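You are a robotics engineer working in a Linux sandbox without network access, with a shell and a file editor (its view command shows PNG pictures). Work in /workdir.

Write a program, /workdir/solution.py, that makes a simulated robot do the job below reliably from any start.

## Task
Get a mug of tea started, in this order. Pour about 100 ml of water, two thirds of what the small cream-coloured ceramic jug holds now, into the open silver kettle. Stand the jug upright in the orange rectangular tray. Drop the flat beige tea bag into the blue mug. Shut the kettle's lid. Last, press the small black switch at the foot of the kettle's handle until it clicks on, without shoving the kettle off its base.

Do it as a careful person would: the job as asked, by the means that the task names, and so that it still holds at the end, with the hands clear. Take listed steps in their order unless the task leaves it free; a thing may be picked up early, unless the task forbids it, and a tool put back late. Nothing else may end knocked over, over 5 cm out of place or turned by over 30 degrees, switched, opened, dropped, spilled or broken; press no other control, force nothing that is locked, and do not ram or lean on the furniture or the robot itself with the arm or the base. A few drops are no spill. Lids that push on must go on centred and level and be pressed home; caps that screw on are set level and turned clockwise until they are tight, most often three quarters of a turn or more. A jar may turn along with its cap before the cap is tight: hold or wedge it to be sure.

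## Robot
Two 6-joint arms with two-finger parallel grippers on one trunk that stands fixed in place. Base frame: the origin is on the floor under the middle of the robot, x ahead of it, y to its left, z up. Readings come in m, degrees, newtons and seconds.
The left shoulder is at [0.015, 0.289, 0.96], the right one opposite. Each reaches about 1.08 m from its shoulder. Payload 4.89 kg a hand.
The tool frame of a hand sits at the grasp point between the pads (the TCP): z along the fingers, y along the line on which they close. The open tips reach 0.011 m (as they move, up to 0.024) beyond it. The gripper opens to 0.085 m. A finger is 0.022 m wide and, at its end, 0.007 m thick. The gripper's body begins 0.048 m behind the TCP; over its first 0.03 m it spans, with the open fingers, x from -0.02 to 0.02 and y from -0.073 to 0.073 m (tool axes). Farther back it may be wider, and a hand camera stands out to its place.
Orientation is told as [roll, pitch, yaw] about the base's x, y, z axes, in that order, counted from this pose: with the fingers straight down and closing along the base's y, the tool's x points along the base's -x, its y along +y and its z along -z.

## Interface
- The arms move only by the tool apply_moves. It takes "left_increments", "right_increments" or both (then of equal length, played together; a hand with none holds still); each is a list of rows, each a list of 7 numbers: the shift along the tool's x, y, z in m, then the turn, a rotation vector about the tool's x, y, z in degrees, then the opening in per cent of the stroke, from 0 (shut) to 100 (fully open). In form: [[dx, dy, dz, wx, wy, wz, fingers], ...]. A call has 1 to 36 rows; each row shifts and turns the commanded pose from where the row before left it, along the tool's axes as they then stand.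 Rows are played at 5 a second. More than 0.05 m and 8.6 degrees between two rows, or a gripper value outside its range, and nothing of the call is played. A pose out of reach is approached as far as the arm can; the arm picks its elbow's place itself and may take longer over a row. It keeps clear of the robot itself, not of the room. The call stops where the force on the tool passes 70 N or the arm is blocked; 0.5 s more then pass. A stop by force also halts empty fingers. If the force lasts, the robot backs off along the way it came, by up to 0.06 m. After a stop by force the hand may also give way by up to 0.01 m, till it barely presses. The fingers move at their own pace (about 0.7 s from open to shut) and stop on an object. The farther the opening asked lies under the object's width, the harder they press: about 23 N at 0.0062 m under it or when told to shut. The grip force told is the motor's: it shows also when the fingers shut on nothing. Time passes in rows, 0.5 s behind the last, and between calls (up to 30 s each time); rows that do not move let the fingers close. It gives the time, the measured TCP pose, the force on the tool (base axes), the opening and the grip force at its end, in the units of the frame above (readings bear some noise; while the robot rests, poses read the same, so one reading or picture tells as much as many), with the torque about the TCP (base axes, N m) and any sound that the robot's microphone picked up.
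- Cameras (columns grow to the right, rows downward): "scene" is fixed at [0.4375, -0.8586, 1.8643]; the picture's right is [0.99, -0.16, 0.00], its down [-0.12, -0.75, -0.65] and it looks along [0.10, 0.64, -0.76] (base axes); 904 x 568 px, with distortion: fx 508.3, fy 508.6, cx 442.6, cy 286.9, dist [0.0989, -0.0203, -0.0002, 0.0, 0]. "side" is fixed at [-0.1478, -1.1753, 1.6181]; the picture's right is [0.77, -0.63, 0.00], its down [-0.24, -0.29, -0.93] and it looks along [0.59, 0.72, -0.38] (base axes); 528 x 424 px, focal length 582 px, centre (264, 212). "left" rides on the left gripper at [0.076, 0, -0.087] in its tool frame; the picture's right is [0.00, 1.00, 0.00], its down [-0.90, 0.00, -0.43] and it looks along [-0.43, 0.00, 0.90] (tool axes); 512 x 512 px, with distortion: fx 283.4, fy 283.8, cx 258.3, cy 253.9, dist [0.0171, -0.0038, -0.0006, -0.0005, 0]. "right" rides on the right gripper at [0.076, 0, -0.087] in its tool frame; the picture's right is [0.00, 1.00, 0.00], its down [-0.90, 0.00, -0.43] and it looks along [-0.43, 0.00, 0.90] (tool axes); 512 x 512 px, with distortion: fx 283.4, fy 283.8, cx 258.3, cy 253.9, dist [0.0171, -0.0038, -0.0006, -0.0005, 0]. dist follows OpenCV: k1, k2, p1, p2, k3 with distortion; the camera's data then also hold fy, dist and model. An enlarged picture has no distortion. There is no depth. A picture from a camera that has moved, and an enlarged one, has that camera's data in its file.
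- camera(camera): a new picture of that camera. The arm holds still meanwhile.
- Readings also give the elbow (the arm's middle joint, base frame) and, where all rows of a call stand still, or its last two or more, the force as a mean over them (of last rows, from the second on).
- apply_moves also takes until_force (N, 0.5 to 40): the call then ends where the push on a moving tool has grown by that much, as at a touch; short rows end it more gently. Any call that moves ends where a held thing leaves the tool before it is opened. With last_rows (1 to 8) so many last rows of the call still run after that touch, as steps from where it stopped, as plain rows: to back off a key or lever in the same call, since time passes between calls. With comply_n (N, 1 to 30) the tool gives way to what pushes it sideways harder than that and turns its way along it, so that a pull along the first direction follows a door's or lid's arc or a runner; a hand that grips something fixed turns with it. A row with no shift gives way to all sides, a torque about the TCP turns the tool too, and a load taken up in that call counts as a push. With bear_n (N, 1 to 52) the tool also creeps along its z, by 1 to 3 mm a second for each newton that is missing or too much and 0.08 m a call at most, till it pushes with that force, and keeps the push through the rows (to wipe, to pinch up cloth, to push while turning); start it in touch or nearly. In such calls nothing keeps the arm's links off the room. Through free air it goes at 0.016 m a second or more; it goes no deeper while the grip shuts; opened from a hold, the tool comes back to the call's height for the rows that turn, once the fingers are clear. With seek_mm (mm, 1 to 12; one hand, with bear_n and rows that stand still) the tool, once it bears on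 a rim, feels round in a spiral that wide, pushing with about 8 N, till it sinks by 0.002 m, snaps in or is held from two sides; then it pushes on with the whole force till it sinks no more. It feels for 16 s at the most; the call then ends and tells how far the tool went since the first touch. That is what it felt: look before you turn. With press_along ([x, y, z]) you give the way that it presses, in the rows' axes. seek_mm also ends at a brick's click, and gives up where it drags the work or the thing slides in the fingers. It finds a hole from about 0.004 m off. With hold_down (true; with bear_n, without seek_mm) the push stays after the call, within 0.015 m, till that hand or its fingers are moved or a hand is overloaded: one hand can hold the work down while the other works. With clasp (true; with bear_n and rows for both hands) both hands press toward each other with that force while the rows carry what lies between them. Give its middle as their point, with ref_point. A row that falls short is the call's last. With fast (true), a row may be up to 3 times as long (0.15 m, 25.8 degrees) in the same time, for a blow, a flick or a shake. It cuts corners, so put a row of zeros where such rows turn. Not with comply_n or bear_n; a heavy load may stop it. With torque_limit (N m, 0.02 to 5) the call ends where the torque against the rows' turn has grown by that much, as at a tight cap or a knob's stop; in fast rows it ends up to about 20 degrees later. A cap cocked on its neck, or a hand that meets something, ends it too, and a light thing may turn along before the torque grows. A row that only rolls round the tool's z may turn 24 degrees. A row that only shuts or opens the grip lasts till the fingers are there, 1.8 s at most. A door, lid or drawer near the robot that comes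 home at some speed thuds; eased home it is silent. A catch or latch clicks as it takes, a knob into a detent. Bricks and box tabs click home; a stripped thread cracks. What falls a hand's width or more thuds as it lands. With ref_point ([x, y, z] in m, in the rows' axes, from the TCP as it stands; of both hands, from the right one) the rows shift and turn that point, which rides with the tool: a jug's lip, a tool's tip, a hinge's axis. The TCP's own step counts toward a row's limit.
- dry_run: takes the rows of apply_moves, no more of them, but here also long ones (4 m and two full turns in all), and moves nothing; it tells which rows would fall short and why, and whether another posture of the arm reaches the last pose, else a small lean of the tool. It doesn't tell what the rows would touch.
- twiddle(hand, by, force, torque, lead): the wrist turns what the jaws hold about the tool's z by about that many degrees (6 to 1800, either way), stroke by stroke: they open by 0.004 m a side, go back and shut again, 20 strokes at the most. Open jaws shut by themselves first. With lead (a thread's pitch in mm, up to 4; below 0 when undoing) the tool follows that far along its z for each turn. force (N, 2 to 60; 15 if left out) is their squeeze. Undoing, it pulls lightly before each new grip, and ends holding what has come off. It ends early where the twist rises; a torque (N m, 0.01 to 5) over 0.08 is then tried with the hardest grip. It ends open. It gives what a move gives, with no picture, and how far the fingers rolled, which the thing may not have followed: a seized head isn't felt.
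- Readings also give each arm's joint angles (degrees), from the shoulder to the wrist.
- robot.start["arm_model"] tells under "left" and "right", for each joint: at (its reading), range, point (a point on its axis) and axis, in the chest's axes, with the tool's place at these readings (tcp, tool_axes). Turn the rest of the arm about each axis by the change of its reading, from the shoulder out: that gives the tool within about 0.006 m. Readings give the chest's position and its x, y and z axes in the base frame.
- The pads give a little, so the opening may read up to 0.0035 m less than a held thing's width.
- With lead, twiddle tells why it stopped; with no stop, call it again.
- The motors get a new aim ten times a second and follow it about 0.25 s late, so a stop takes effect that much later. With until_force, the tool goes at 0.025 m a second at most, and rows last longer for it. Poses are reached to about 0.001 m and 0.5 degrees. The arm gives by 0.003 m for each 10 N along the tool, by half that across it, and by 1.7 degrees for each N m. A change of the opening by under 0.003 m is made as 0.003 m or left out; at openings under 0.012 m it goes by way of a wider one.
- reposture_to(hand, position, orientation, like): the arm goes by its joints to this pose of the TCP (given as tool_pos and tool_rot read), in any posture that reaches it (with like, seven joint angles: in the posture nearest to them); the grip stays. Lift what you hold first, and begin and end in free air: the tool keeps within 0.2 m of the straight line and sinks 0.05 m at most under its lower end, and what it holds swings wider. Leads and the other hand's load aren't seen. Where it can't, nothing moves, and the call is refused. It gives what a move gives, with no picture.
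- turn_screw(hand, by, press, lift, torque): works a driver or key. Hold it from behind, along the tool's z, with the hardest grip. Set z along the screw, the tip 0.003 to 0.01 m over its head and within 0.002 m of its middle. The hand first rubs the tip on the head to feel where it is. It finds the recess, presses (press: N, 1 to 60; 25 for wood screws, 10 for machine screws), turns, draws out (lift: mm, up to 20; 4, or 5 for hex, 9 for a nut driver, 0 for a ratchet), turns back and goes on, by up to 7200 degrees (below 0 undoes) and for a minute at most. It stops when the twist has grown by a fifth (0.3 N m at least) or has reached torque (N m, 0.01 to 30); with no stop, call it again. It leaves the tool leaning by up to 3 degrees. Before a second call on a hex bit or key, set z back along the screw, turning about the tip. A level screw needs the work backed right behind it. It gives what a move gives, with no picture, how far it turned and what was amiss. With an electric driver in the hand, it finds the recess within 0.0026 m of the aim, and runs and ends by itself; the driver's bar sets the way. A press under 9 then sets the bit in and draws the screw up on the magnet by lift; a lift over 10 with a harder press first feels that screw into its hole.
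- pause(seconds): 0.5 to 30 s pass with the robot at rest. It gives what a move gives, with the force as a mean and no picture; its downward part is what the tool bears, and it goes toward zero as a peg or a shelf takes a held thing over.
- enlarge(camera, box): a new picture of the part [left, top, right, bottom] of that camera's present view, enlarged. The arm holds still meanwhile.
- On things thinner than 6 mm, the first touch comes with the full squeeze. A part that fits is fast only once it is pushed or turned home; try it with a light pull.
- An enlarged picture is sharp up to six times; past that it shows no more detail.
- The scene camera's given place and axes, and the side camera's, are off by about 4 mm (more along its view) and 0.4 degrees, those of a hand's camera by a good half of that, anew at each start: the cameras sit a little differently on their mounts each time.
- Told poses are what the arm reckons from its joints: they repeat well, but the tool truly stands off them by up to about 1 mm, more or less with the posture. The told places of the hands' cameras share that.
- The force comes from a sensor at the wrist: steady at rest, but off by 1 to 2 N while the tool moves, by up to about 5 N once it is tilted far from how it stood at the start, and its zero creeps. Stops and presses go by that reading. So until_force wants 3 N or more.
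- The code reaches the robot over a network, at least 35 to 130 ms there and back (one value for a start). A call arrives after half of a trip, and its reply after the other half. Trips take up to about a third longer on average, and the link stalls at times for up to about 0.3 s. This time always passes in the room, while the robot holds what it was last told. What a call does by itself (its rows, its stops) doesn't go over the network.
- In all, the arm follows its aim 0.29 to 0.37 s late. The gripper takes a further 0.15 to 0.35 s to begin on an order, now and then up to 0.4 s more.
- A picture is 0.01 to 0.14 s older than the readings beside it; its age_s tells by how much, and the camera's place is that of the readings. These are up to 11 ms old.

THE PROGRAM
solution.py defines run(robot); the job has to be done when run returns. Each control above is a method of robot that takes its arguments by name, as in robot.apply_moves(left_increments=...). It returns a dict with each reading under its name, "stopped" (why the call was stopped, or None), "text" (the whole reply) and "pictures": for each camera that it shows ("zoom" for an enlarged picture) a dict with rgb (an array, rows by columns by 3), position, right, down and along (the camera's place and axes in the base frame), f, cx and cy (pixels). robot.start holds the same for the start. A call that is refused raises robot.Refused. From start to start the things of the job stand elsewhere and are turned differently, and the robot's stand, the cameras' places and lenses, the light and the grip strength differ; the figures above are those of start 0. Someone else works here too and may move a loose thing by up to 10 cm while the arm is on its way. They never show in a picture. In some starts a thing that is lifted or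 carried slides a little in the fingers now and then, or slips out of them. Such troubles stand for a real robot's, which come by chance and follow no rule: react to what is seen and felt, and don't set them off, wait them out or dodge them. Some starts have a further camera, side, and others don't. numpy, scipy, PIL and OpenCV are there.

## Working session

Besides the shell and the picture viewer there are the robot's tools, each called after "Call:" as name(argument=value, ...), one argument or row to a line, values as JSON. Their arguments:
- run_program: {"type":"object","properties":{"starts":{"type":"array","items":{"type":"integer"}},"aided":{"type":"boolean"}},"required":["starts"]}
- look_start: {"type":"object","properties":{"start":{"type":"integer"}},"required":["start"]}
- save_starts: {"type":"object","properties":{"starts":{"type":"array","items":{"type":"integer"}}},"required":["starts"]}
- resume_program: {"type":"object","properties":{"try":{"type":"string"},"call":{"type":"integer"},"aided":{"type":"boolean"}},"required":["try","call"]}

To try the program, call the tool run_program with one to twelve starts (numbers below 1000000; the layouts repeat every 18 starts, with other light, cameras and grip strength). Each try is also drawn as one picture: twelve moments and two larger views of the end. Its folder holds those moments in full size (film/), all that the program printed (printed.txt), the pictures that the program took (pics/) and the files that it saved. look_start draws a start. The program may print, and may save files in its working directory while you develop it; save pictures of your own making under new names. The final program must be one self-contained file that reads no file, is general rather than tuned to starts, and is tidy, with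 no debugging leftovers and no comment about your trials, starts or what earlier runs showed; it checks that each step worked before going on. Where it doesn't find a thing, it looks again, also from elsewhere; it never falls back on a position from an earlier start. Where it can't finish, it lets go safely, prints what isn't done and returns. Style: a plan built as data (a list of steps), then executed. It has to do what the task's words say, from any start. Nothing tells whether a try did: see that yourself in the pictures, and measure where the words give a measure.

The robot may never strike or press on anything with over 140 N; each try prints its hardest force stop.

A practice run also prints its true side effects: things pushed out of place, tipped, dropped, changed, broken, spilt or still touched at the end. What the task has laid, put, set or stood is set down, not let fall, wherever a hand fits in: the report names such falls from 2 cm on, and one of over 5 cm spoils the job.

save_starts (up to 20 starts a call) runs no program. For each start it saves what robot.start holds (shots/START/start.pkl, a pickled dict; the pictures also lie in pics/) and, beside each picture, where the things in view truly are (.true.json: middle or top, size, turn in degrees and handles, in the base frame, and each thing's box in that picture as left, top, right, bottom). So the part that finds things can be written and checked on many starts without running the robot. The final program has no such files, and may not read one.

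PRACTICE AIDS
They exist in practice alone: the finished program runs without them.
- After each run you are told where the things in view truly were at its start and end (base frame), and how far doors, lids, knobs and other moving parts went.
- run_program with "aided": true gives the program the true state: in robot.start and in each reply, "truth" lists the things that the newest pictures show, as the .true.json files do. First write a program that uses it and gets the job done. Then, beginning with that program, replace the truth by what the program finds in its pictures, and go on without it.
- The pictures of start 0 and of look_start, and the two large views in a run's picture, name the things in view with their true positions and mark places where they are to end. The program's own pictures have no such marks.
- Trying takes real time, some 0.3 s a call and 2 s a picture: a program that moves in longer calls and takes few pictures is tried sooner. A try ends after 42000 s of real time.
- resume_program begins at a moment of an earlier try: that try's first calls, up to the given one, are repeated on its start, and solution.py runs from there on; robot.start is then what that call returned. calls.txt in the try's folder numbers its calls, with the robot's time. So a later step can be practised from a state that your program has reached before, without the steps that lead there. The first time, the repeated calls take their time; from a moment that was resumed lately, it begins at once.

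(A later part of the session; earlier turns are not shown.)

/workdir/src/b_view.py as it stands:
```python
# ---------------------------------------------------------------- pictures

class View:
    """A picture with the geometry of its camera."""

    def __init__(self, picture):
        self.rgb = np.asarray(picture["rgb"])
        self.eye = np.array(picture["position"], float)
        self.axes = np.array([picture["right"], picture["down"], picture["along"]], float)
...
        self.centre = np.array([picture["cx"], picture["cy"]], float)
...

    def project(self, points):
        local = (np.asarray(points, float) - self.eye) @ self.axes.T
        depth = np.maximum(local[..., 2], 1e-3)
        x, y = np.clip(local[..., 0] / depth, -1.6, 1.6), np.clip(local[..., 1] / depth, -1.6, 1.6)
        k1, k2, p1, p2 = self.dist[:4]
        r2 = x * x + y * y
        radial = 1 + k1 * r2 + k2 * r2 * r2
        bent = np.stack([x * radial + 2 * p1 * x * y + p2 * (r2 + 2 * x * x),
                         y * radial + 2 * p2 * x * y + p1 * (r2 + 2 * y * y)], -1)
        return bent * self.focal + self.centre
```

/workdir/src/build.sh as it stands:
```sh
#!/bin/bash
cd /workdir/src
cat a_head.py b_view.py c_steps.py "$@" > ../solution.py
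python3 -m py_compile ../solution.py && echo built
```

```bash
cd /workdir; ls; ls src dev runs; cat build.sh; wc -l src/*; cat src/a_head.py
```

```text
__pycache__
dev
pics
runs
shots
solution.py
src
start0
view
dev:
base.py
chan.py
model.py
mont.py
t1.py
t10.py
t11.py
t12.py
t13.py
t14.py
t15.py
t16.py
t17.py
t18.py
t19.py
t2.py
t3.py
t4.py
t4b.py
t4c.py
t5.py
t6.py
t7.py
t8.py
t9.py
truth.py
x1.py
x2.py
x3.py
x4.py

runs:
002_start12
003_start12
004_start12
005_start12
006_start12
007_start12
008_start12
009_start109
009_start116

src:
a_head.py
b_view.py
build.sh
c_steps.py
z_aid.py
z_fake.py
z_res.py
  250 src/a_head.py
   25 src/b_view.py
    4 src/build.sh
  443 src/c_steps.py
   46 src/z_aid.py
   21 src/z_fake.py
    4 src/z_res.py
  793 total
"""Get a mug of tea started: pour, put the jug in the tray, tea bag into the mug, shut the lid, switch on.

Lengths are in m, angles in degrees, volumes in ml. A pose is a pair (position, rotation matrix) in the
base frame. Sizes of the things are constants; their places and headings are found with the cameras.
"""
from dataclasses import dataclass

import cv2
import numpy as np
from scipy import ndimage, optimize
from scipy.spatial.transform import Rotation

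COUNTER = 0.92          # height of the worktop
STROKE = 0.085          # full opening of a gripper
SHUT_TIP = 0.024        # shut fingers reach this far beyond the TCP
WRIST = 0.242           # from the TCP back to the middle of the wrist
WRIST_LINK = 0.1        # from there to the joint at the end of the forearm
ARM_OFFSET = 0.134      # from the plane of an arm's long links to its wrist
CAMERA = np.array([0.076, 0.0, -0.087])     # a hand's camera, in tool axes

JUG_HEIGHT, JUG_LIP, JUG_NECK = 0.101, 0.033, 0.074
JUG_INSIDE = np.array([(0.004, 0.024), (0.0235, 0.0327), (0.036, 0.0312), (0.059, 0.0274),
                       (0.076, 0.024), (0.101, 0.030)])     # (height, radius)
MUG_HEIGHT, MUG_RADIUS = 0.092, 0.039
TRAY_SIZE, TRAY_HEIGHT, TRAY_FLOOR = np.array([0.14, 0.20]), 0.04, 0.007
BAG_SIZE, BAG_HEIGHT = np.array([0.057, 0.045]), 0.007
KETTLE_RIM = 0.198                          # above the worktop
HINGE_OUT, HINGE_UP = 0.056, 0.205          # lid hinge: towards the handle, above the worktop
KNOB_ALONG, KNOB_HIGH, LID_OPEN = 0.069, 0.028, 82.0
SWITCH_TURN, SWITCH_OUT, SWITCH_UP = 24.0, 0.117, 0.041     # paddle: from the handle, the axis, the worktop

X, Y, Z = np.eye(3)
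DOWN = np.diag([-1.0, 1.0, -1.0])


class Trouble(Exception):
    """A step did not work out."""


@dataclass
class Thing:
    """A place on the worktop, and the heading of the thing's handle or long side."""
    at: np.ndarray
    heading: float = 0.0
    score: float = 0.0


# ---------------------------------------------------------------- geometry

def wrap(angle, period=360.0):
    return (angle + period / 2) % period - period / 2


def az(angle):
    """The level unit vector(s) with this heading."""
    angle = np.radians(angle)
    return np.stack([np.cos(angle), np.sin(angle), np.zeros_like(angle)], -1)


def heading_of(vector):
    return np.degrees(np.arctan2(vector[1], vector[0]))


def apart(a, b):
    """Level distance between two points."""
    return float(np.hypot(*(np.asarray(a) - b)[:2]))


def turn(axis, angle):
    return Rotation.from_rotvec(np.radians(angle) * np.asarray(axis, float)).as_matrix()


def aim(heading, dip, roll=0.0):
    """Fingers point along heading, dip below the level; the camera is underneath at roll 0, on top at 180."""
    return turn(Z, heading) @ turn(Y, dip - 90) @ DOWN @ turn(Z, roll)


def upright(yaw):
    return aim(yaw, 90)


def lowest_corner(rot):
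    """From the TCP to the lowest corner or edge of the shut fingertips."""
    corners = np.array([(x, y, SHUT_TIP) for x in (-0.011, 0.011) for y in (-0.0075, 0.0075)]) @ rot.T
    return corners[corners[:, 2] < corners[:, 2].min() + 0.001].mean(0)


def lid_knob(kettle, angle, clear=0.0):
    """The point this far off the top of the lid's knob, when the lid stands open by angle."""
    out, sin, cos = az(kettle.heading), np.sin(np.radians(angle)), np.cos(np.radians(angle))
    hinge = kettle.at + HINGE_OUT * out + HINGE_UP * Z
    return hinge + KNOB_ALONG * (sin * Z - cos * out) + (KNOB_HIGH + clear) * (sin * out + cos * Z)


def lean_and_yaw(rot):
    """Split a tool's rotation into a yaw of the downward tool, followed by a lean (rotation vector)."""
    axis = np.cross(-Z, rot[:, 2])
    lean = axis / max(np.linalg.norm(axis), 1e-9) * np.arccos(np.clip(-rot[2, 2], -1, 1))
    return lean, heading_of(-(Rotation.from_rotvec(-lean).as_matrix() @ rot)[:, 0])


def rows_through(start, poses, grip, step, swing):
    """Rows that lead from start through poses, none longer than step or turning more than swing."""
    rows = []
    for (p0, r0), (p1, r1) in zip([start, *poses], poses):
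        spin = Rotation.from_matrix(r0.T @ r1).as_rotvec()
        count = int(np.ceil(max(np.linalg.norm(p1 - p0) / step, np.degrees(np.linalg.norm(spin)) / swing, 1)))
        for i in range(count):
            axes = r0 @ Rotation.from_rotvec(spin * i / count).as_matrix()
            rows.append([*(axes.T @ (p1 - p0) / count).tolist(), *(np.degrees(spin) / count).tolist(), grip])
    return rows


# ---------------------------------------------------------------- the arms

class Arm:
    """One arm with its gripper and camera."""

    def __init__(self, job, side):
        self.job, self.side = job, side
        self.sign = 1 if side == "left" else -1
        start = job.robot.start
        self.base = np.add(start["chest position"], start["arm_model"][side]["point"][0])
        self.grip = 100.0
        self.at_rest = (self.pos, self.rot, View(start["pictures"][side]))

    def reading(self, name):
        return self.job.reply[f"{self.side}_{name}"]

    @property
    def pos(self):
        return np.array(self.reading("tool_pos"), float)

    @property
    def rot(self):
        return Rotation.from_euler("xyz", self.reading("tool_rot"), degrees=True).as_matrix() @ DOWN

    @property
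    def force(self):
        return np.array(self.reading("wrist_force"), float)

    @property
    def opening(self):
        return self.reading("opening")

    def plane(self, point):
        """Heading of the plane of the arm's long links when its wrist, or a tool in that plane, is at point."""
        return heading_of(point - self.base) + self.sign * np.degrees(np.arcsin(ARM_OFFSET / apart(point, self.base)))

    def last_joints(self, pos, rot):
        """The middle of the wrist, the joint at the end of the forearm, and that joint's axis."""
        wrist = pos - WRIST * rot[:, 2]
        across = az(self.plane(wrist) + 90)
        link = np.cross(rot[:, 2], across)
        return wrist, wrist - WRIST_LINK * link / np.linalg.norm(link), self.sign * across

    def stretch(self, pos, rot):
        """How far the upper arm and forearm have to span for this pose."""
        _, joint, across = self.last_joints(pos, rot)
        return np.linalg.norm(joint + ARM_OFFSET * across - self.base)

    def unwound(self, pos, rot):
        """The tool's lean and yaw, the yaw counted so that the last joint stays within its single turn."""
        lean, yaw = lean_and_yaw(rot)
        middle = self.plane(pos - WRIST * rot[:, 2])
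        return lean, middle + wrap(yaw - middle)

    def play(self, rows, **options):
        """Play rows; tell whether a stop ended them. Only a stop that was asked for is no trouble."""
        for i in range(0, len(rows), 36):
            reply = self.job.note(self.job.robot.apply_moves(**{f"{self.side}_increments": rows[i:i + 36]}, **options))
            if reply["stopped"]:
                if "until_force" not in options:
                    raise Trouble(f"the {self.side} arm was stopped: {reply['stopped']}")
                return True
        return False

    def follow(self, poses, step=0.03, swing=6.0, **options):
        return self.play(rows_through((self.pos, self.rot), poses, self.grip, step, swing), **options)

    def shift(self, offset, step=0.03, **options):
        return self.follow([(self.pos + offset, self.rot)], step, **options)

    def route(self, pos, rot):
        """Poses on a straight way to (pos, rot) that turns the way round which the wrist allows."""
        (lean0, yaw0), (lean1, yaw1) = self.unwound(self.pos, self.rot), self.unwound(pos, rot)
        parts = int(abs(yaw1 - yaw0) // 30) + 1
        return [(self.pos + k * (pos - self.pos),
                 Rotation.from_rotvec(lean0 + k * (lean1 - lean0)).as_matrix() @ upright(yaw0 + k * (yaw1 - yaw0)))
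                for k in np.arange(1, parts + 1) / parts]

    def go(self, pos, rot, step=0.04, swing=8.0):
        """Go through free air to a pose, and check that the arm got there."""
        self.follow(self.route(pos, rot), step, swing)
        for _ in range(2):
            askew = np.degrees(Rotation.from_matrix(self.rot.T @ rot).magnitude())
            if np.linalg.norm(self.pos - pos) < 0.004 and askew < 2:
                return
            self.follow([(pos, rot)], step, swing)
        raise Trouble(f"the {self.side} arm does not reach {np.round(pos, 2)}")

    def travel(self, pos, rot, height=COUNTER + 0.2):
        """Go to a pose over the top of what stands on the front of the worktop."""
        if self.pos[2] < height - 0.01:
            self.shift((height - self.pos[2]) * Z)
        self.go(np.r_[pos[:2], max(pos[2], height)], rot)
        if pos[2] < height:
            self.go(pos, rot, step=0.025)

    def park(self):
        home = self.base + [0.28, 0.1 * self.sign, 0.33]
        if np.linalg.norm(self.pos - home) > 0.01:
            self.travel(home, upright(0))

    def set_grip(self, width):
        self.grip = float(np.clip(100 * width / STROKE, 0, 100))
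        self.play([[0.0] * 6 + [self.grip]] * 3)

    def touch(self, offset, force, step=0.001):
        """Move slowly by offset; tell whether the tool met something on the way."""
        return self.shift(offset, step, until_force=force)

    def press(self, depth, limit):
        """Push down, a little at a time and with limit newtons at most; tell whether something clicked."""
        zero, bottom = self.force, self.pos[2] - depth
        self.job.heard.clear()
        self.touch(-depth * Z, 3)
        for _ in range(40):
            if "click" in self.job.heard or self.pos[2] < bottom or np.linalg.norm(self.force - zero) > limit:
                break
            self.shift(-0.0012 * Z)
        return "click" in self.job.heard

    def look(self, box=None):
        """A picture from the hand's camera; one of a part of the view is sharper and better exposed."""
        robot = self.job.robot
        if box is None:
            return View(robot.camera(camera=self.side)["pictures"][self.side])
        return View(robot.enlarge(camera=self.side, box=[int(v) for v in box])["pictures"]["zoom"])

    def look_at(self, point, radius):
        """An enlarged picture of the ball with this radius about point."""
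        rest_pos, rest_rot, view = self.at_rest
        point = rest_pos + rest_rot @ self.rot.T @ (point - self.pos)
        size = np.array(view.rgb.shape[1::-1])
        half = np.clip(1.15 * radius * view.focal[0] / np.linalg.norm(point - view.eye), 43, size.min() / 2 - 1)
        middle = np.clip(view.project(point), half, size - half)
        return self.look([*(middle - half), *(middle + half)])

cat: build.sh: No such file or directory
```

```bash
cd /workdir; cat src/b_view.py; cat src/c_steps.py
```

```text
# ---------------------------------------------------------------- pictures

class View:
    """A picture with the geometry of its camera."""

    def __init__(self, picture):
        self.rgb = np.asarray(picture["rgb"])
        self.eye = np.array(picture["position"], float)
        self.axes = np.array([picture["right"], picture["down"], picture["along"]], float)
        self.focal = np.array([picture["f"], picture.get("fy", picture["f"])], float)
        self.centre = np.array([picture["cx"], picture["cy"]], float)
        self.dist = np.array(picture.get("dist", np.zeros(5)), float)

    def project(self, points):
        local = (np.asarray(points, float) - self.eye) @ self.axes.T
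        depth = np.maximum(local[..., 2], 1e-3)
        x, y = np.clip(local[..., 0] / depth, -1.6, 1.6), np.clip(local[..., 1] / depth, -1.6, 1.6)
        k1, k2, p1, p2 = self.dist[:4]
        r2 = x * x + y * y
        radial = 1 + k1 * r2 + k2 * r2 * r2
        bent = np.stack([x * radial + 2 * p1 * x * y + p2 * (r2 + 2 * x * x),
                         y * radial + 2 * p2 * x * y + p1 * (r2 + 2 * y * y)], -1)
        return bent * self.focal + self.centre


# ---------------------------------------------------------------- water in the jug

JUG_LEVELS = np.arange(JUG_INSIDE[0, 0], JUG_HEIGHT, 0.0005) + 0.00025
JUG_RADII = np.interp(JUG_LEVELS, *JUG_INSIDE.T)


def volume_at(level):
    return float(np.interp(level, JUG_LEVELS, np.cumsum(np.pi * JUG_RADII ** 2) * 500))


def volume_kept(tilt):
    """What the jug can hold when it is tipped by tilt."""
    sin, cos = np.sin(np.radians(tilt)), np.cos(np.radians(tilt))
    weir = (JUG_LEVELS * cos - JUG_RADII * sin)[JUG_LEVELS > JUG_NECK].max()
    cut = np.clip((JUG_LEVELS * cos - weir) / (sin * JUG_RADII), -1, 1)
    return float((JUG_RADII ** 2 * (np.arccos(cut) - cut * np.sqrt(1 - cut ** 2))).sum() * 500)


def tilt_keeping(volume):
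    tilts = np.arange(88.0, 20.0, -1.0)
    return float(np.interp(volume, [volume_kept(t) for t in tilts], tilts))


# ---------------------------------------------------------------- the job

ASKED = 100.0               # to be poured, if that is two thirds of what the jug holds
POUR_DIP = 25.0             # of the left hand's fingers on the jug's neck
POUR_SIDE = 55.0            # the jug tips this far to the right of where those fingers point
POUR_FROM_HANDLE = -40.0    # heading of the pour, counted from the kettle's handle
CARRY_DIP = 50.0            # of the right hand's fingers on the jug's neck
HANDLE_ASIDE = 20.0         # the jug's handle points this far to the left of the pouring fingers
FREE_BAND = [0, 0, 512, 300]    # the part of a hand camera's picture that the fingers leave free
STATIONS = [(0.57, -0.42), (0.57, -0.05), (0.57, 0.36),
            (0.5, -0.62), (0.62, -0.24), (0.62, 0.15), (0.5, 0.58)]    # to look over the worktop from


class Job:
    """The robot, what is known of the things, and the steps."""

    def __init__(self, robot):
        self.robot, self.reply, self.heard = robot, robot.start, set()
        self.left, self.right = Arm(self, "left"), Arm(self, "right")
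        self.things = {}
        self.kettle = None
        self.overviews = []
        self.holder = None          # the arm that has the jug
        self.in_hand = None         # the held jug's foot and axes, in tool axes
        self.taken_by = 0.0         # heading of the fingers when they took the jug
        self.filled = None          # what the jug held at first

    def note(self, reply):
        self.reply = reply
        self.heard.update(str(reply.get("heard") or "").replace(",", " ").split())
        return reply

    # ---- finding the things

    def clear_for(self, arm):
        """Take the other arm out of this one's way."""
        (self.left if arm is self.right else self.right).park()

    def search(self, names, stations):
        """Look over the worktop from the stations in turn, till all the named things have been seen."""
        best = {}
        for count, (x, y) in enumerate(stations, 1):
            arm = self.left if y > 0.1 else self.right
            self.clear_for(arm)
            arm.travel(np.array([x, y, COUNTER + 0.33]), aim(0, 80))
            view = arm.look(FREE_BAND)
            self.overviews = [view, *self.overviews[:2]]
            for name in names:
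                thing = FINDERS[name](view, np.array([x + 0.05, y, COUNTER]), 0.36)
                if thing and (name not in best or thing.score > best[name].score):
                    best[name] = thing
            if len(best) == len(names) and count >= min(len(names), 3):
                self.things.update(best)
                return
        raise Trouble("cannot find the " + " or the ".join(name for name in names if name not in best))

    def search_again(self, name):
        was = self.things[name].at
        self.search([name], sorted(STATIONS, key=lambda station: apart((*station, 0), was)))

    def sight(self, arm, name, within):
        """Look for a thing where it was last seen; give what is found there, or None."""
        height, radius = LOOKS[name]
        was = self.things[name]
        return FINDERS[name](arm.look_at(was.at + height * Z, radius + within), was.at, within)

    def inspect(self, arm, name):
        """Find a thing exactly, with the camera straight above it. Search for it if it has gone."""
        for _ in range(4):
            self.clear_for(arm)
            was = self.things[name]
            rot = upright(arm.plane(was.at))
            arm.travel(was.at + (LOOKS[name][0] + 0.06 + LOOKS[name][1] / 2) * Z - rot @ (CAMERA * X), rot)
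            thing = self.sight(arm, name, 0.025)
            if thing:
                self.things[name] = thing
                if apart(thing.at, was.at) < 0.012:
                    return thing
            else:
                self.search_again(name)
        raise Trouble(f"cannot get a good look at the {name}")

    def confirm(self, arm, name, within=0.01):
        """A last look from close by: give the thing's place, which must still be where it was."""
        thing = self.sight(arm, name, 0.015)
        if not thing or apart(thing.at, self.things[name].at) > within:
            raise Trouble(f"the {name} is no longer where it was")
        return thing.at

    def locate_kettle(self, arm, headings):
        """Find the kettle from the front, then exactly from these headings."""
        self.clear_for(arm)
        for y in (0.17, -0.05, 0.4):
            if self.kettle is None:
                arm.travel(np.array([0.53, y, COUNTER + 0.32]), aim(0, 40))
                self.kettle = find_kettle(arm.look([0, 0, 512, 340]), np.array([0.85, y, COUNTER]), 0.25)
        if self.kettle is None:
            raise Trouble("cannot find the kettle")
        views = []
        for heading in headings:
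            arm.travel(self.kettle.at - 0.23 * az(heading) + 0.3 * Z, aim(heading, 48))
            views.append(arm.look_at(self.kettle.at + 0.14 * Z, 0.19))
        self.kettle = fit_kettle(views, self.kettle)
        if self.kettle is None:
            raise Trouble("the kettle is not where it was")
        return views

    def survey(self):
        self.search(list(FINDERS), STATIONS)

    # ---- handling the jug

    def turn_jug(self, at, heading):
        """Pinch the jug's lip from above, and stand it at that place with its handle along heading."""
        arm, jug = self.right, self.things["jug"]
        middle, swing = arm.plane(jug.at), wrap(heading - jug.heading)
        yaw = middle - swing / 2 + wrap(jug.heading - middle + swing / 2, 180)
        yaw -= np.clip(yaw - middle + swing / 2, -15, 15) if abs(swing) > 130 else 0
        pinch = (JUG_HEIGHT - 0.004) * Z
        arm.travel(jug.at + pinch + 0.04 * Z, upright(yaw))
        arm.go(self.confirm(arm, "jug") + pinch, upright(yaw), step=0.012)
        arm.set_grip(0)
        if not 0.058 < arm.opening < 0.07:
            raise Trouble("the fingers missed the jug's lip")
        arm.shift(0.008 * Z, 0.004)
        arm.go(at + pinch + 0.008 * Z, upright(yaw + swing), step=0.012, swing=5)
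        arm.touch(-0.012 * Z, 4)
        arm.set_grip(STROKE)
        arm.shift(0.06 * Z)
        self.things["jug"] = Thing(at, heading)

    def wrist_room(self, at, heading):
        """How far the left wrist, which hangs low, keeps from the mug while it takes the jug at that place."""
        rot, points = aim(heading, POUR_DIP), []
        for back in (0.0, 0.035, 0.07):
            tcp = at + JUG_NECK * Z - back * rot[:, 2]
            wrist, joint, across = self.left.last_joints(tcp, rot)
            for ends in ((tcp - 0.07 * rot[:, 2], wrist), (wrist, joint), (joint, joint + 0.16 * across)):
                points.extend(np.linspace(*ends, 8))
        offsets = np.array(points) - self.things["mug"].at
        aside = np.hypot(offsets[:, 0], offsets[:, 1]) - MUG_RADIUS - 0.02
        return np.hypot(np.maximum(aside, 0), np.maximum(offsets[:, 2] - MUG_HEIGHT, 0)).min() - 0.05

    def free_way(self, goal):
        """Whether the jug can be brought to goal just above the worktop, and stand there."""
        jug, tray, bag = (self.things[name] for name in ("jug", "tray", "tea bag"))
        for point in np.linspace(jug.at, goal, 6)[1:]:
            outside_tray = np.abs((point - tray.at) @ turn(Z, tray.heading))[:2] - TRAY_SIZE / 2
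            if np.linalg.norm(np.maximum(outside_tray, 0)) < 0.075 or apart(point, bag.at) < 0.08:
                return False
        return any(bare(view, goal, 0.05) for view in self.overviews)

    def pouring_stand(self):
        """The nearest place where the left hand has room to take the jug, and the heading to take it by."""
        offsets = [np.array([-a, -b, 0]) for a in np.arange(0, 0.17, 0.02) for b in np.arange(0, 0.21, 0.02)]
        stands = [(self.things["jug"].at + offset, skew) for offset in sorted(offsets, key=np.linalg.norm)
                  for skew in (22, 32, 42)]
        for at, skew in stands:
            heading = self.left.plane(at) - skew
            if self.wrist_room(at, heading) > 0.015 and (apart(at, stands[0][0]) == 0 or self.free_way(at)):
                return at, heading
        raise Trouble("there is no room to take the jug")

    def present_jug(self, stand, slack):
        """See that the jug stands as stand() asks: it gives a place and the heading of the taking fingers."""
        jug = self.inspect(self.right, "jug")
        at, heading = stand()
        if apart(at, jug.at) > 0.005 or abs(wrap(jug.heading - heading - HANDLE_ASIDE / 2)) > slack:
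            self.turn_jug(at, heading + HANDLE_ASIDE)
            jug = self.inspect(self.right, "jug")
            if apart(at, jug.at) > 0.015 or abs(wrap(jug.heading - heading - HANDLE_ASIDE / 2)) > slack:
                raise Trouble("the jug does not stand as it was put")
        return heading

    def take_jug(self, arm, heading, dip):
        """Take the jug by its neck, with the camera on top and looking into it, and lift it a little."""
        rot = aim(heading, dip, 180)
        to_grasp = JUG_NECK * Z - 0.005 * rot[:, 2]
        self.clear_for(arm)
        arm.travel(self.things["jug"].at + to_grasp - 0.06 * rot[:, 2], rot)
        at = self.confirm(arm, "jug")
        arm.go(at + to_grasp, rot, step=0.015)
        arm.set_grip(0)
        if not 0.054 < arm.opening < 0.066:
            raise Trouble("the fingers missed the jug's neck")
        self.holder, self.taken_by = arm, heading
        self.in_hand = (arm.rot.T @ (at - arm.pos), arm.rot.T @ turn(Z, heading))
        arm.shift(0.015 * Z, 0.005)
        self.check_hold()

    def check_hold(self):
        """See how the jug sits in the fingers now; give the picture and the jug's foot and axes."""
        arm = self.holder
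        if arm.opening < 0.045:
            raise Trouble("the jug has slipped out of the fingers")
        foot, axes = arm.pos + arm.rot @ self.in_hand[0], arm.rot @ self.in_hand[1]
        view = arm.look_at(foot + 0.095 * axes[:, 2], 0.042)
        foot, axes = fit_held_jug(view, foot, axes)
        self.in_hand = (arm.rot.T @ (foot - arm.pos), arm.rot.T @ axes)
        return view, foot, axes

    def holding(self, foot, axes):
        """The tool's pose that gives the held jug this foot and these axes."""
        rot = axes @ self.in_hand[1].T
        return foot - rot @ self.in_hand[0], rot

    def carry(self, foot, heading, step=0.02):
        self.holder.go(*self.holding(foot, turn(Z, heading)), step=step, swing=4)

    def set_jug_down(self, at, heading, floor):
        arm = self.holder
        self.carry(at + (floor + 0.03) * Z, heading, 0.012)
        self.check_hold()
        self.carry(at + (floor + 0.01) * Z, heading, 0.007)
        if not arm.touch(-0.025 * Z, 4):
            raise Trouble("the jug met no ground")
        arm.set_grip(STROKE)
        self.holder = None
        self.things["jug"] = Thing(at)
        arm.shift(-0.07 * arm.rot[:, 2], 0.015)

    # ---- pouring

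    def tipped(self, tilt):
        """The tool's pose with the jug tipped by tilt, on its way from before the kettle to over its mouth."""
        heading = self.kettle.heading + POUR_FROM_HANDLE
        axes = turn(az(heading + 90), tilt) @ turn(Z, heading + POUR_SIDE)
        short = np.interp(tilt, [35, 50, 62], [0.04, 0.017, 0.012])
        above = np.interp(tilt, [0, 20, 35, 50, 62, 84], [0.1, 0.115, 0.095, 0.076, 0.064, 0.05])
        before = np.interp(tilt, [0, 20, 35], [0.14, 0.07, 0])
        lip = self.kettle.at + (KETTLE_RIM + above) * Z - short * az(heading) - before * X
        return self.holding(lip - axes @ (JUG_LIP * az(-POUR_SIDE) + JUG_HEIGHT * Z), axes)

    def gauge(self):
        """Hold the jug upright before the kettle, and measure the water in it."""
        for _ in range(3):
            self.left.go(*self.tipped(0), step=0.02, swing=4)
            self.note(self.robot.pause(seconds=2))
            view, foot, axes = self.check_hold()
            level = water_level(view, foot, axes)
            if level and axes[2, 2] > np.cos(np.radians(2.5)):
                return volume_at(level)
        raise Trouble("cannot see how much water is in the jug")

    def tip(self, start, end):
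        """Tip the jug over the kettle from where it starts to run to the tilt end, and back."""
        self.left.follow([self.tipped(tilt) for tilt in np.linspace(4, start, 12)], step=0.018, swing=4)
        self.left.follow([self.tipped(tilt) for tilt in np.linspace(start, end, 32)])
        self.note(self.robot.pause(seconds=3))
        self.left.follow([self.tipped(tilt) for tilt in np.linspace(end, 0, 20)], step=0.02, swing=5)

    def pour(self):
        if self.holder is None:
            self.locate_kettle(self.left, (-35, 15))
            heading = self.present_jug(self.pouring_stand, 25)
            self.take_jug(self.left, heading, POUR_DIP)
            self.left.shift(0.17 * Z, 0.02)
        water = self.gauge()
        self.filled = self.filled or water
        keep = self.filled - (ASKED + 2 / 3 * self.filled) / 2
        end = tilt_keeping(keep)
        for _ in range(3):
            print('water', water, keep, end)
            if water < keep + 8:
                return
            self.tip(min(tilt_keeping(water), end) - 6, end)
            water = self.gauge()
            end += np.clip(tilt_keeping(keep) - tilt_keeping(water), 0, 6)
        if water > keep + 15:
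            raise Trouble("too much water stays in the jug")

    # ---- the other steps

    def jug_to_tray(self):
        """The left hand, which does not reach the tray, puts the jug down for the right one."""
        arm = self.right
        if self.holder is self.left:
            self.carry(self.things["jug"].at + 0.14 * Z, self.taken_by)
            self.set_jug_down(self.things["jug"].at, self.taken_by, 0)
        if self.holder is None:
            self.inspect(arm, "tray")
            heading = self.present_jug(self.carrying_stand, 35)
            self.take_jug(arm, heading, CARRY_DIP)
            arm.shift(0.055 * Z, 0.02)
        for _ in range(4):
            tray = self.things["tray"]
            heading = arm.plane(tray.at) - 25
            self.carry(tray.at + 0.08 * Z - 0.012 * az(heading), heading)
            seen = find_tray(arm.look(), tray.at, 0.13, hidden=self.check_hold()[1])
            if seen is None:
                self.set_jug_down(self.things["jug"].at, self.taken_by, 0)
                raise Trouble("the tray is no longer where it was")
            if apart(seen.at, tray.at) < 0.012:
                break
            self.things["tray"] = seen
        self.set_jug_down(tray.at - 0.012 * az(heading), heading, TRAY_FLOOR)
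        jug, tray = self.inspect(arm, "jug"), self.inspect(arm, "tray")
        if (np.abs((jug.at - tray.at) @ turn(Z, tray.heading))[:2] > TRAY_SIZE / 2 - 0.03).any():
            raise Trouble("the jug does not stand in the tray")

    def carrying_stand(self):
        jug = self.things["jug"]
        return jug.at, self.right.plane(jug.at) - np.clip(wrap(self.right.plane(jug.at) - jug.heading), 22, 60)

    def bag_to_mug(self):
        """Pinch the soft tea bag up by its long edges, and let it go inside the mug's mouth."""
        arm = self.left
        self.inspect(arm, "mug")
        bag = self.inspect(arm, "tea bag")
        middle = arm.plane(bag.at)
        rot = upright(middle + wrap(bag.heading - middle, 180))
        arm.set_grip(0.062)
        arm.go(bag.at + 0.055 * Z, rot)
        arm.go(self.confirm(arm, "tea bag") + 0.027 * Z, rot, step=0.01)
        if not arm.touch(-0.016 * Z, 4):
            raise Trouble("the fingers met no worktop")
        for rise, width in ((0.0035, 0.04), (0.0025, 0)):      # the fingertips come forward as they shut
            arm.shift(rise * Z, 0.003)
            arm.set_grip(width)
        arm.shift(0.04 * Z, 0.01)
        for _ in range(4):
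            mug = self.things["mug"]
            rot = upright(arm.plane(mug.at))
            arm.travel(mug.at + (MUG_HEIGHT + 0.06) * Z, rot)
            if arm.opening < 0.003:
                raise Trouble("the tea bag is not in the fingers")
            seen = find_mug(arm.look(), mug.at, 0.03)
            if seen and apart(seen.at, mug.at) < 0.01:
                break
            self.search_again("mug")
        arm.go(seen.at + (MUG_HEIGHT + 0.004) * Z, rot, step=0.012)
        arm.set_grip(0.035)
        arm.shift(0.06 * Z)
        mug = self.inspect(arm, "mug")
        if not bag_in_mug(arm.look_at(mug.at + MUG_HEIGHT * Z, MUG_RADIUS), mug.at):
            raise Trouble("the tea bag is not in the mug")

    def shut_lid(self):
        """Push the lid over by its knob, then press the knob down till the catch takes."""
        arm = self.right
        self.locate_kettle(arm, (10, 45))
        rot = aim(self.kettle.heading + 123, 30)
        front = -0.16 * az(self.kettle.heading + 110)
        arc = [(lid_knob(self.kettle, angle, clear) - (SHUT_TIP - 0.005) * rot[:, 2], rot)
               for angle, clear in ((LID_OPEN, 0.035), *((angle, 0.011) for angle in (LID_OPEN, 72, 62, 52, 42, 30)))]
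        arm.set_grip(0)
        arm.go(arc[0][0] + front, rot)
        arm.go(*arc[0])
        arm.follow(arc[1:], step=0.004)
        arm.go(lid_knob(self.kettle, 2, 0.012) - lowest_corner(rot), rot, step=0.012)
        clicked = arm.press(0.026, 48)
        arm.shift(0.035 * Z)
        arm.shift(front)
        gap = lid_gap(arm.look_at(self.kettle.at + (KETTLE_RIM + 0.04) * Z, 0.09), self.kettle)
        if not clicked:
            raise Trouble("the lid did not click")

    def press_switch(self):
        """Reach round the kettle's handle from behind it, and push the paddle down."""
        arm, kettle = self.right, self.kettle
        paddle = kettle.at + SWITCH_OUT * az(kettle.heading + SWITCH_TURN) + SWITCH_UP * Z
        for heading in kettle.heading + np.arange(157.5, 145, -1.0):
            rot = aim(heading, 33.5, 132)
            if arm.stretch(paddle - 0.006 * Z - lowest_corner(rot), rot) < 0.811:
                break
        above = 0.008 * Z - lowest_corner(rot)
        back = 0.085 * (Z - az(kettle.heading + 160))
        way_in = [paddle + above + back + offset for offset in (0.06 * Z - 0.18 * X, 0.03 * Z - 0.04 * X, 0)]
        arm.set_grip(0)
        for point in way_in:
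            arm.go(point, rot)
        paddle = find_paddle(arm.look_at(paddle, 0.05), paddle, kettle.heading + SWITCH_TURN)
        arm.go(paddle + above, rot, step=0.008)
        clicked = arm.press(0.024, 30)
        arm.go(paddle + above, rot, step=0.008)
        arm.go(way_in[2], rot, step=0.012)
        arm.look_at(paddle, 0.05)
        for point in way_in[1::-1]:
            arm.go(point, rot)
        if not clicked:
            raise Trouble("the switch did not click")

    def clear_hands(self):
        for arm in (self.right, self.left):
            arm.park()

    def recover(self):
        """After a trouble: free the hands that do not hold the jug."""
        if self.holder and self.holder.opening < 0.045:
            self.holder = None
        for arm in (self.right, self.left):
            if arm is not self.holder:
                arm.set_grip(STROKE)
                if arm.pos[2] < COUNTER + 0.15:
                    arm.shift(-0.06 * arm.rot[:, 2], 0.015)


PLAN = [
    ("find the things", Job.survey),
    ("pour the water into the kettle", Job.pour),
    ("stand the jug in the tray", Job.jug_to_tray),
    ("drop the tea bag into the mug", Job.bag_to_mug),
    ("shut the kettle's lid", Job.shut_lid),
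    ("press the kettle's switch", Job.press_switch),
    ("take the hands away", Job.clear_hands),
]


def run(robot):
    job = Job(robot)
    for name, step in PLAN:
        for _ in range(4):
            try:
                step(job)
                break
            except Trouble as trouble:
                print(f"Trouble while trying to {name}: {trouble}", job.reply['t'])
                job.recover()
        else:
            return
```

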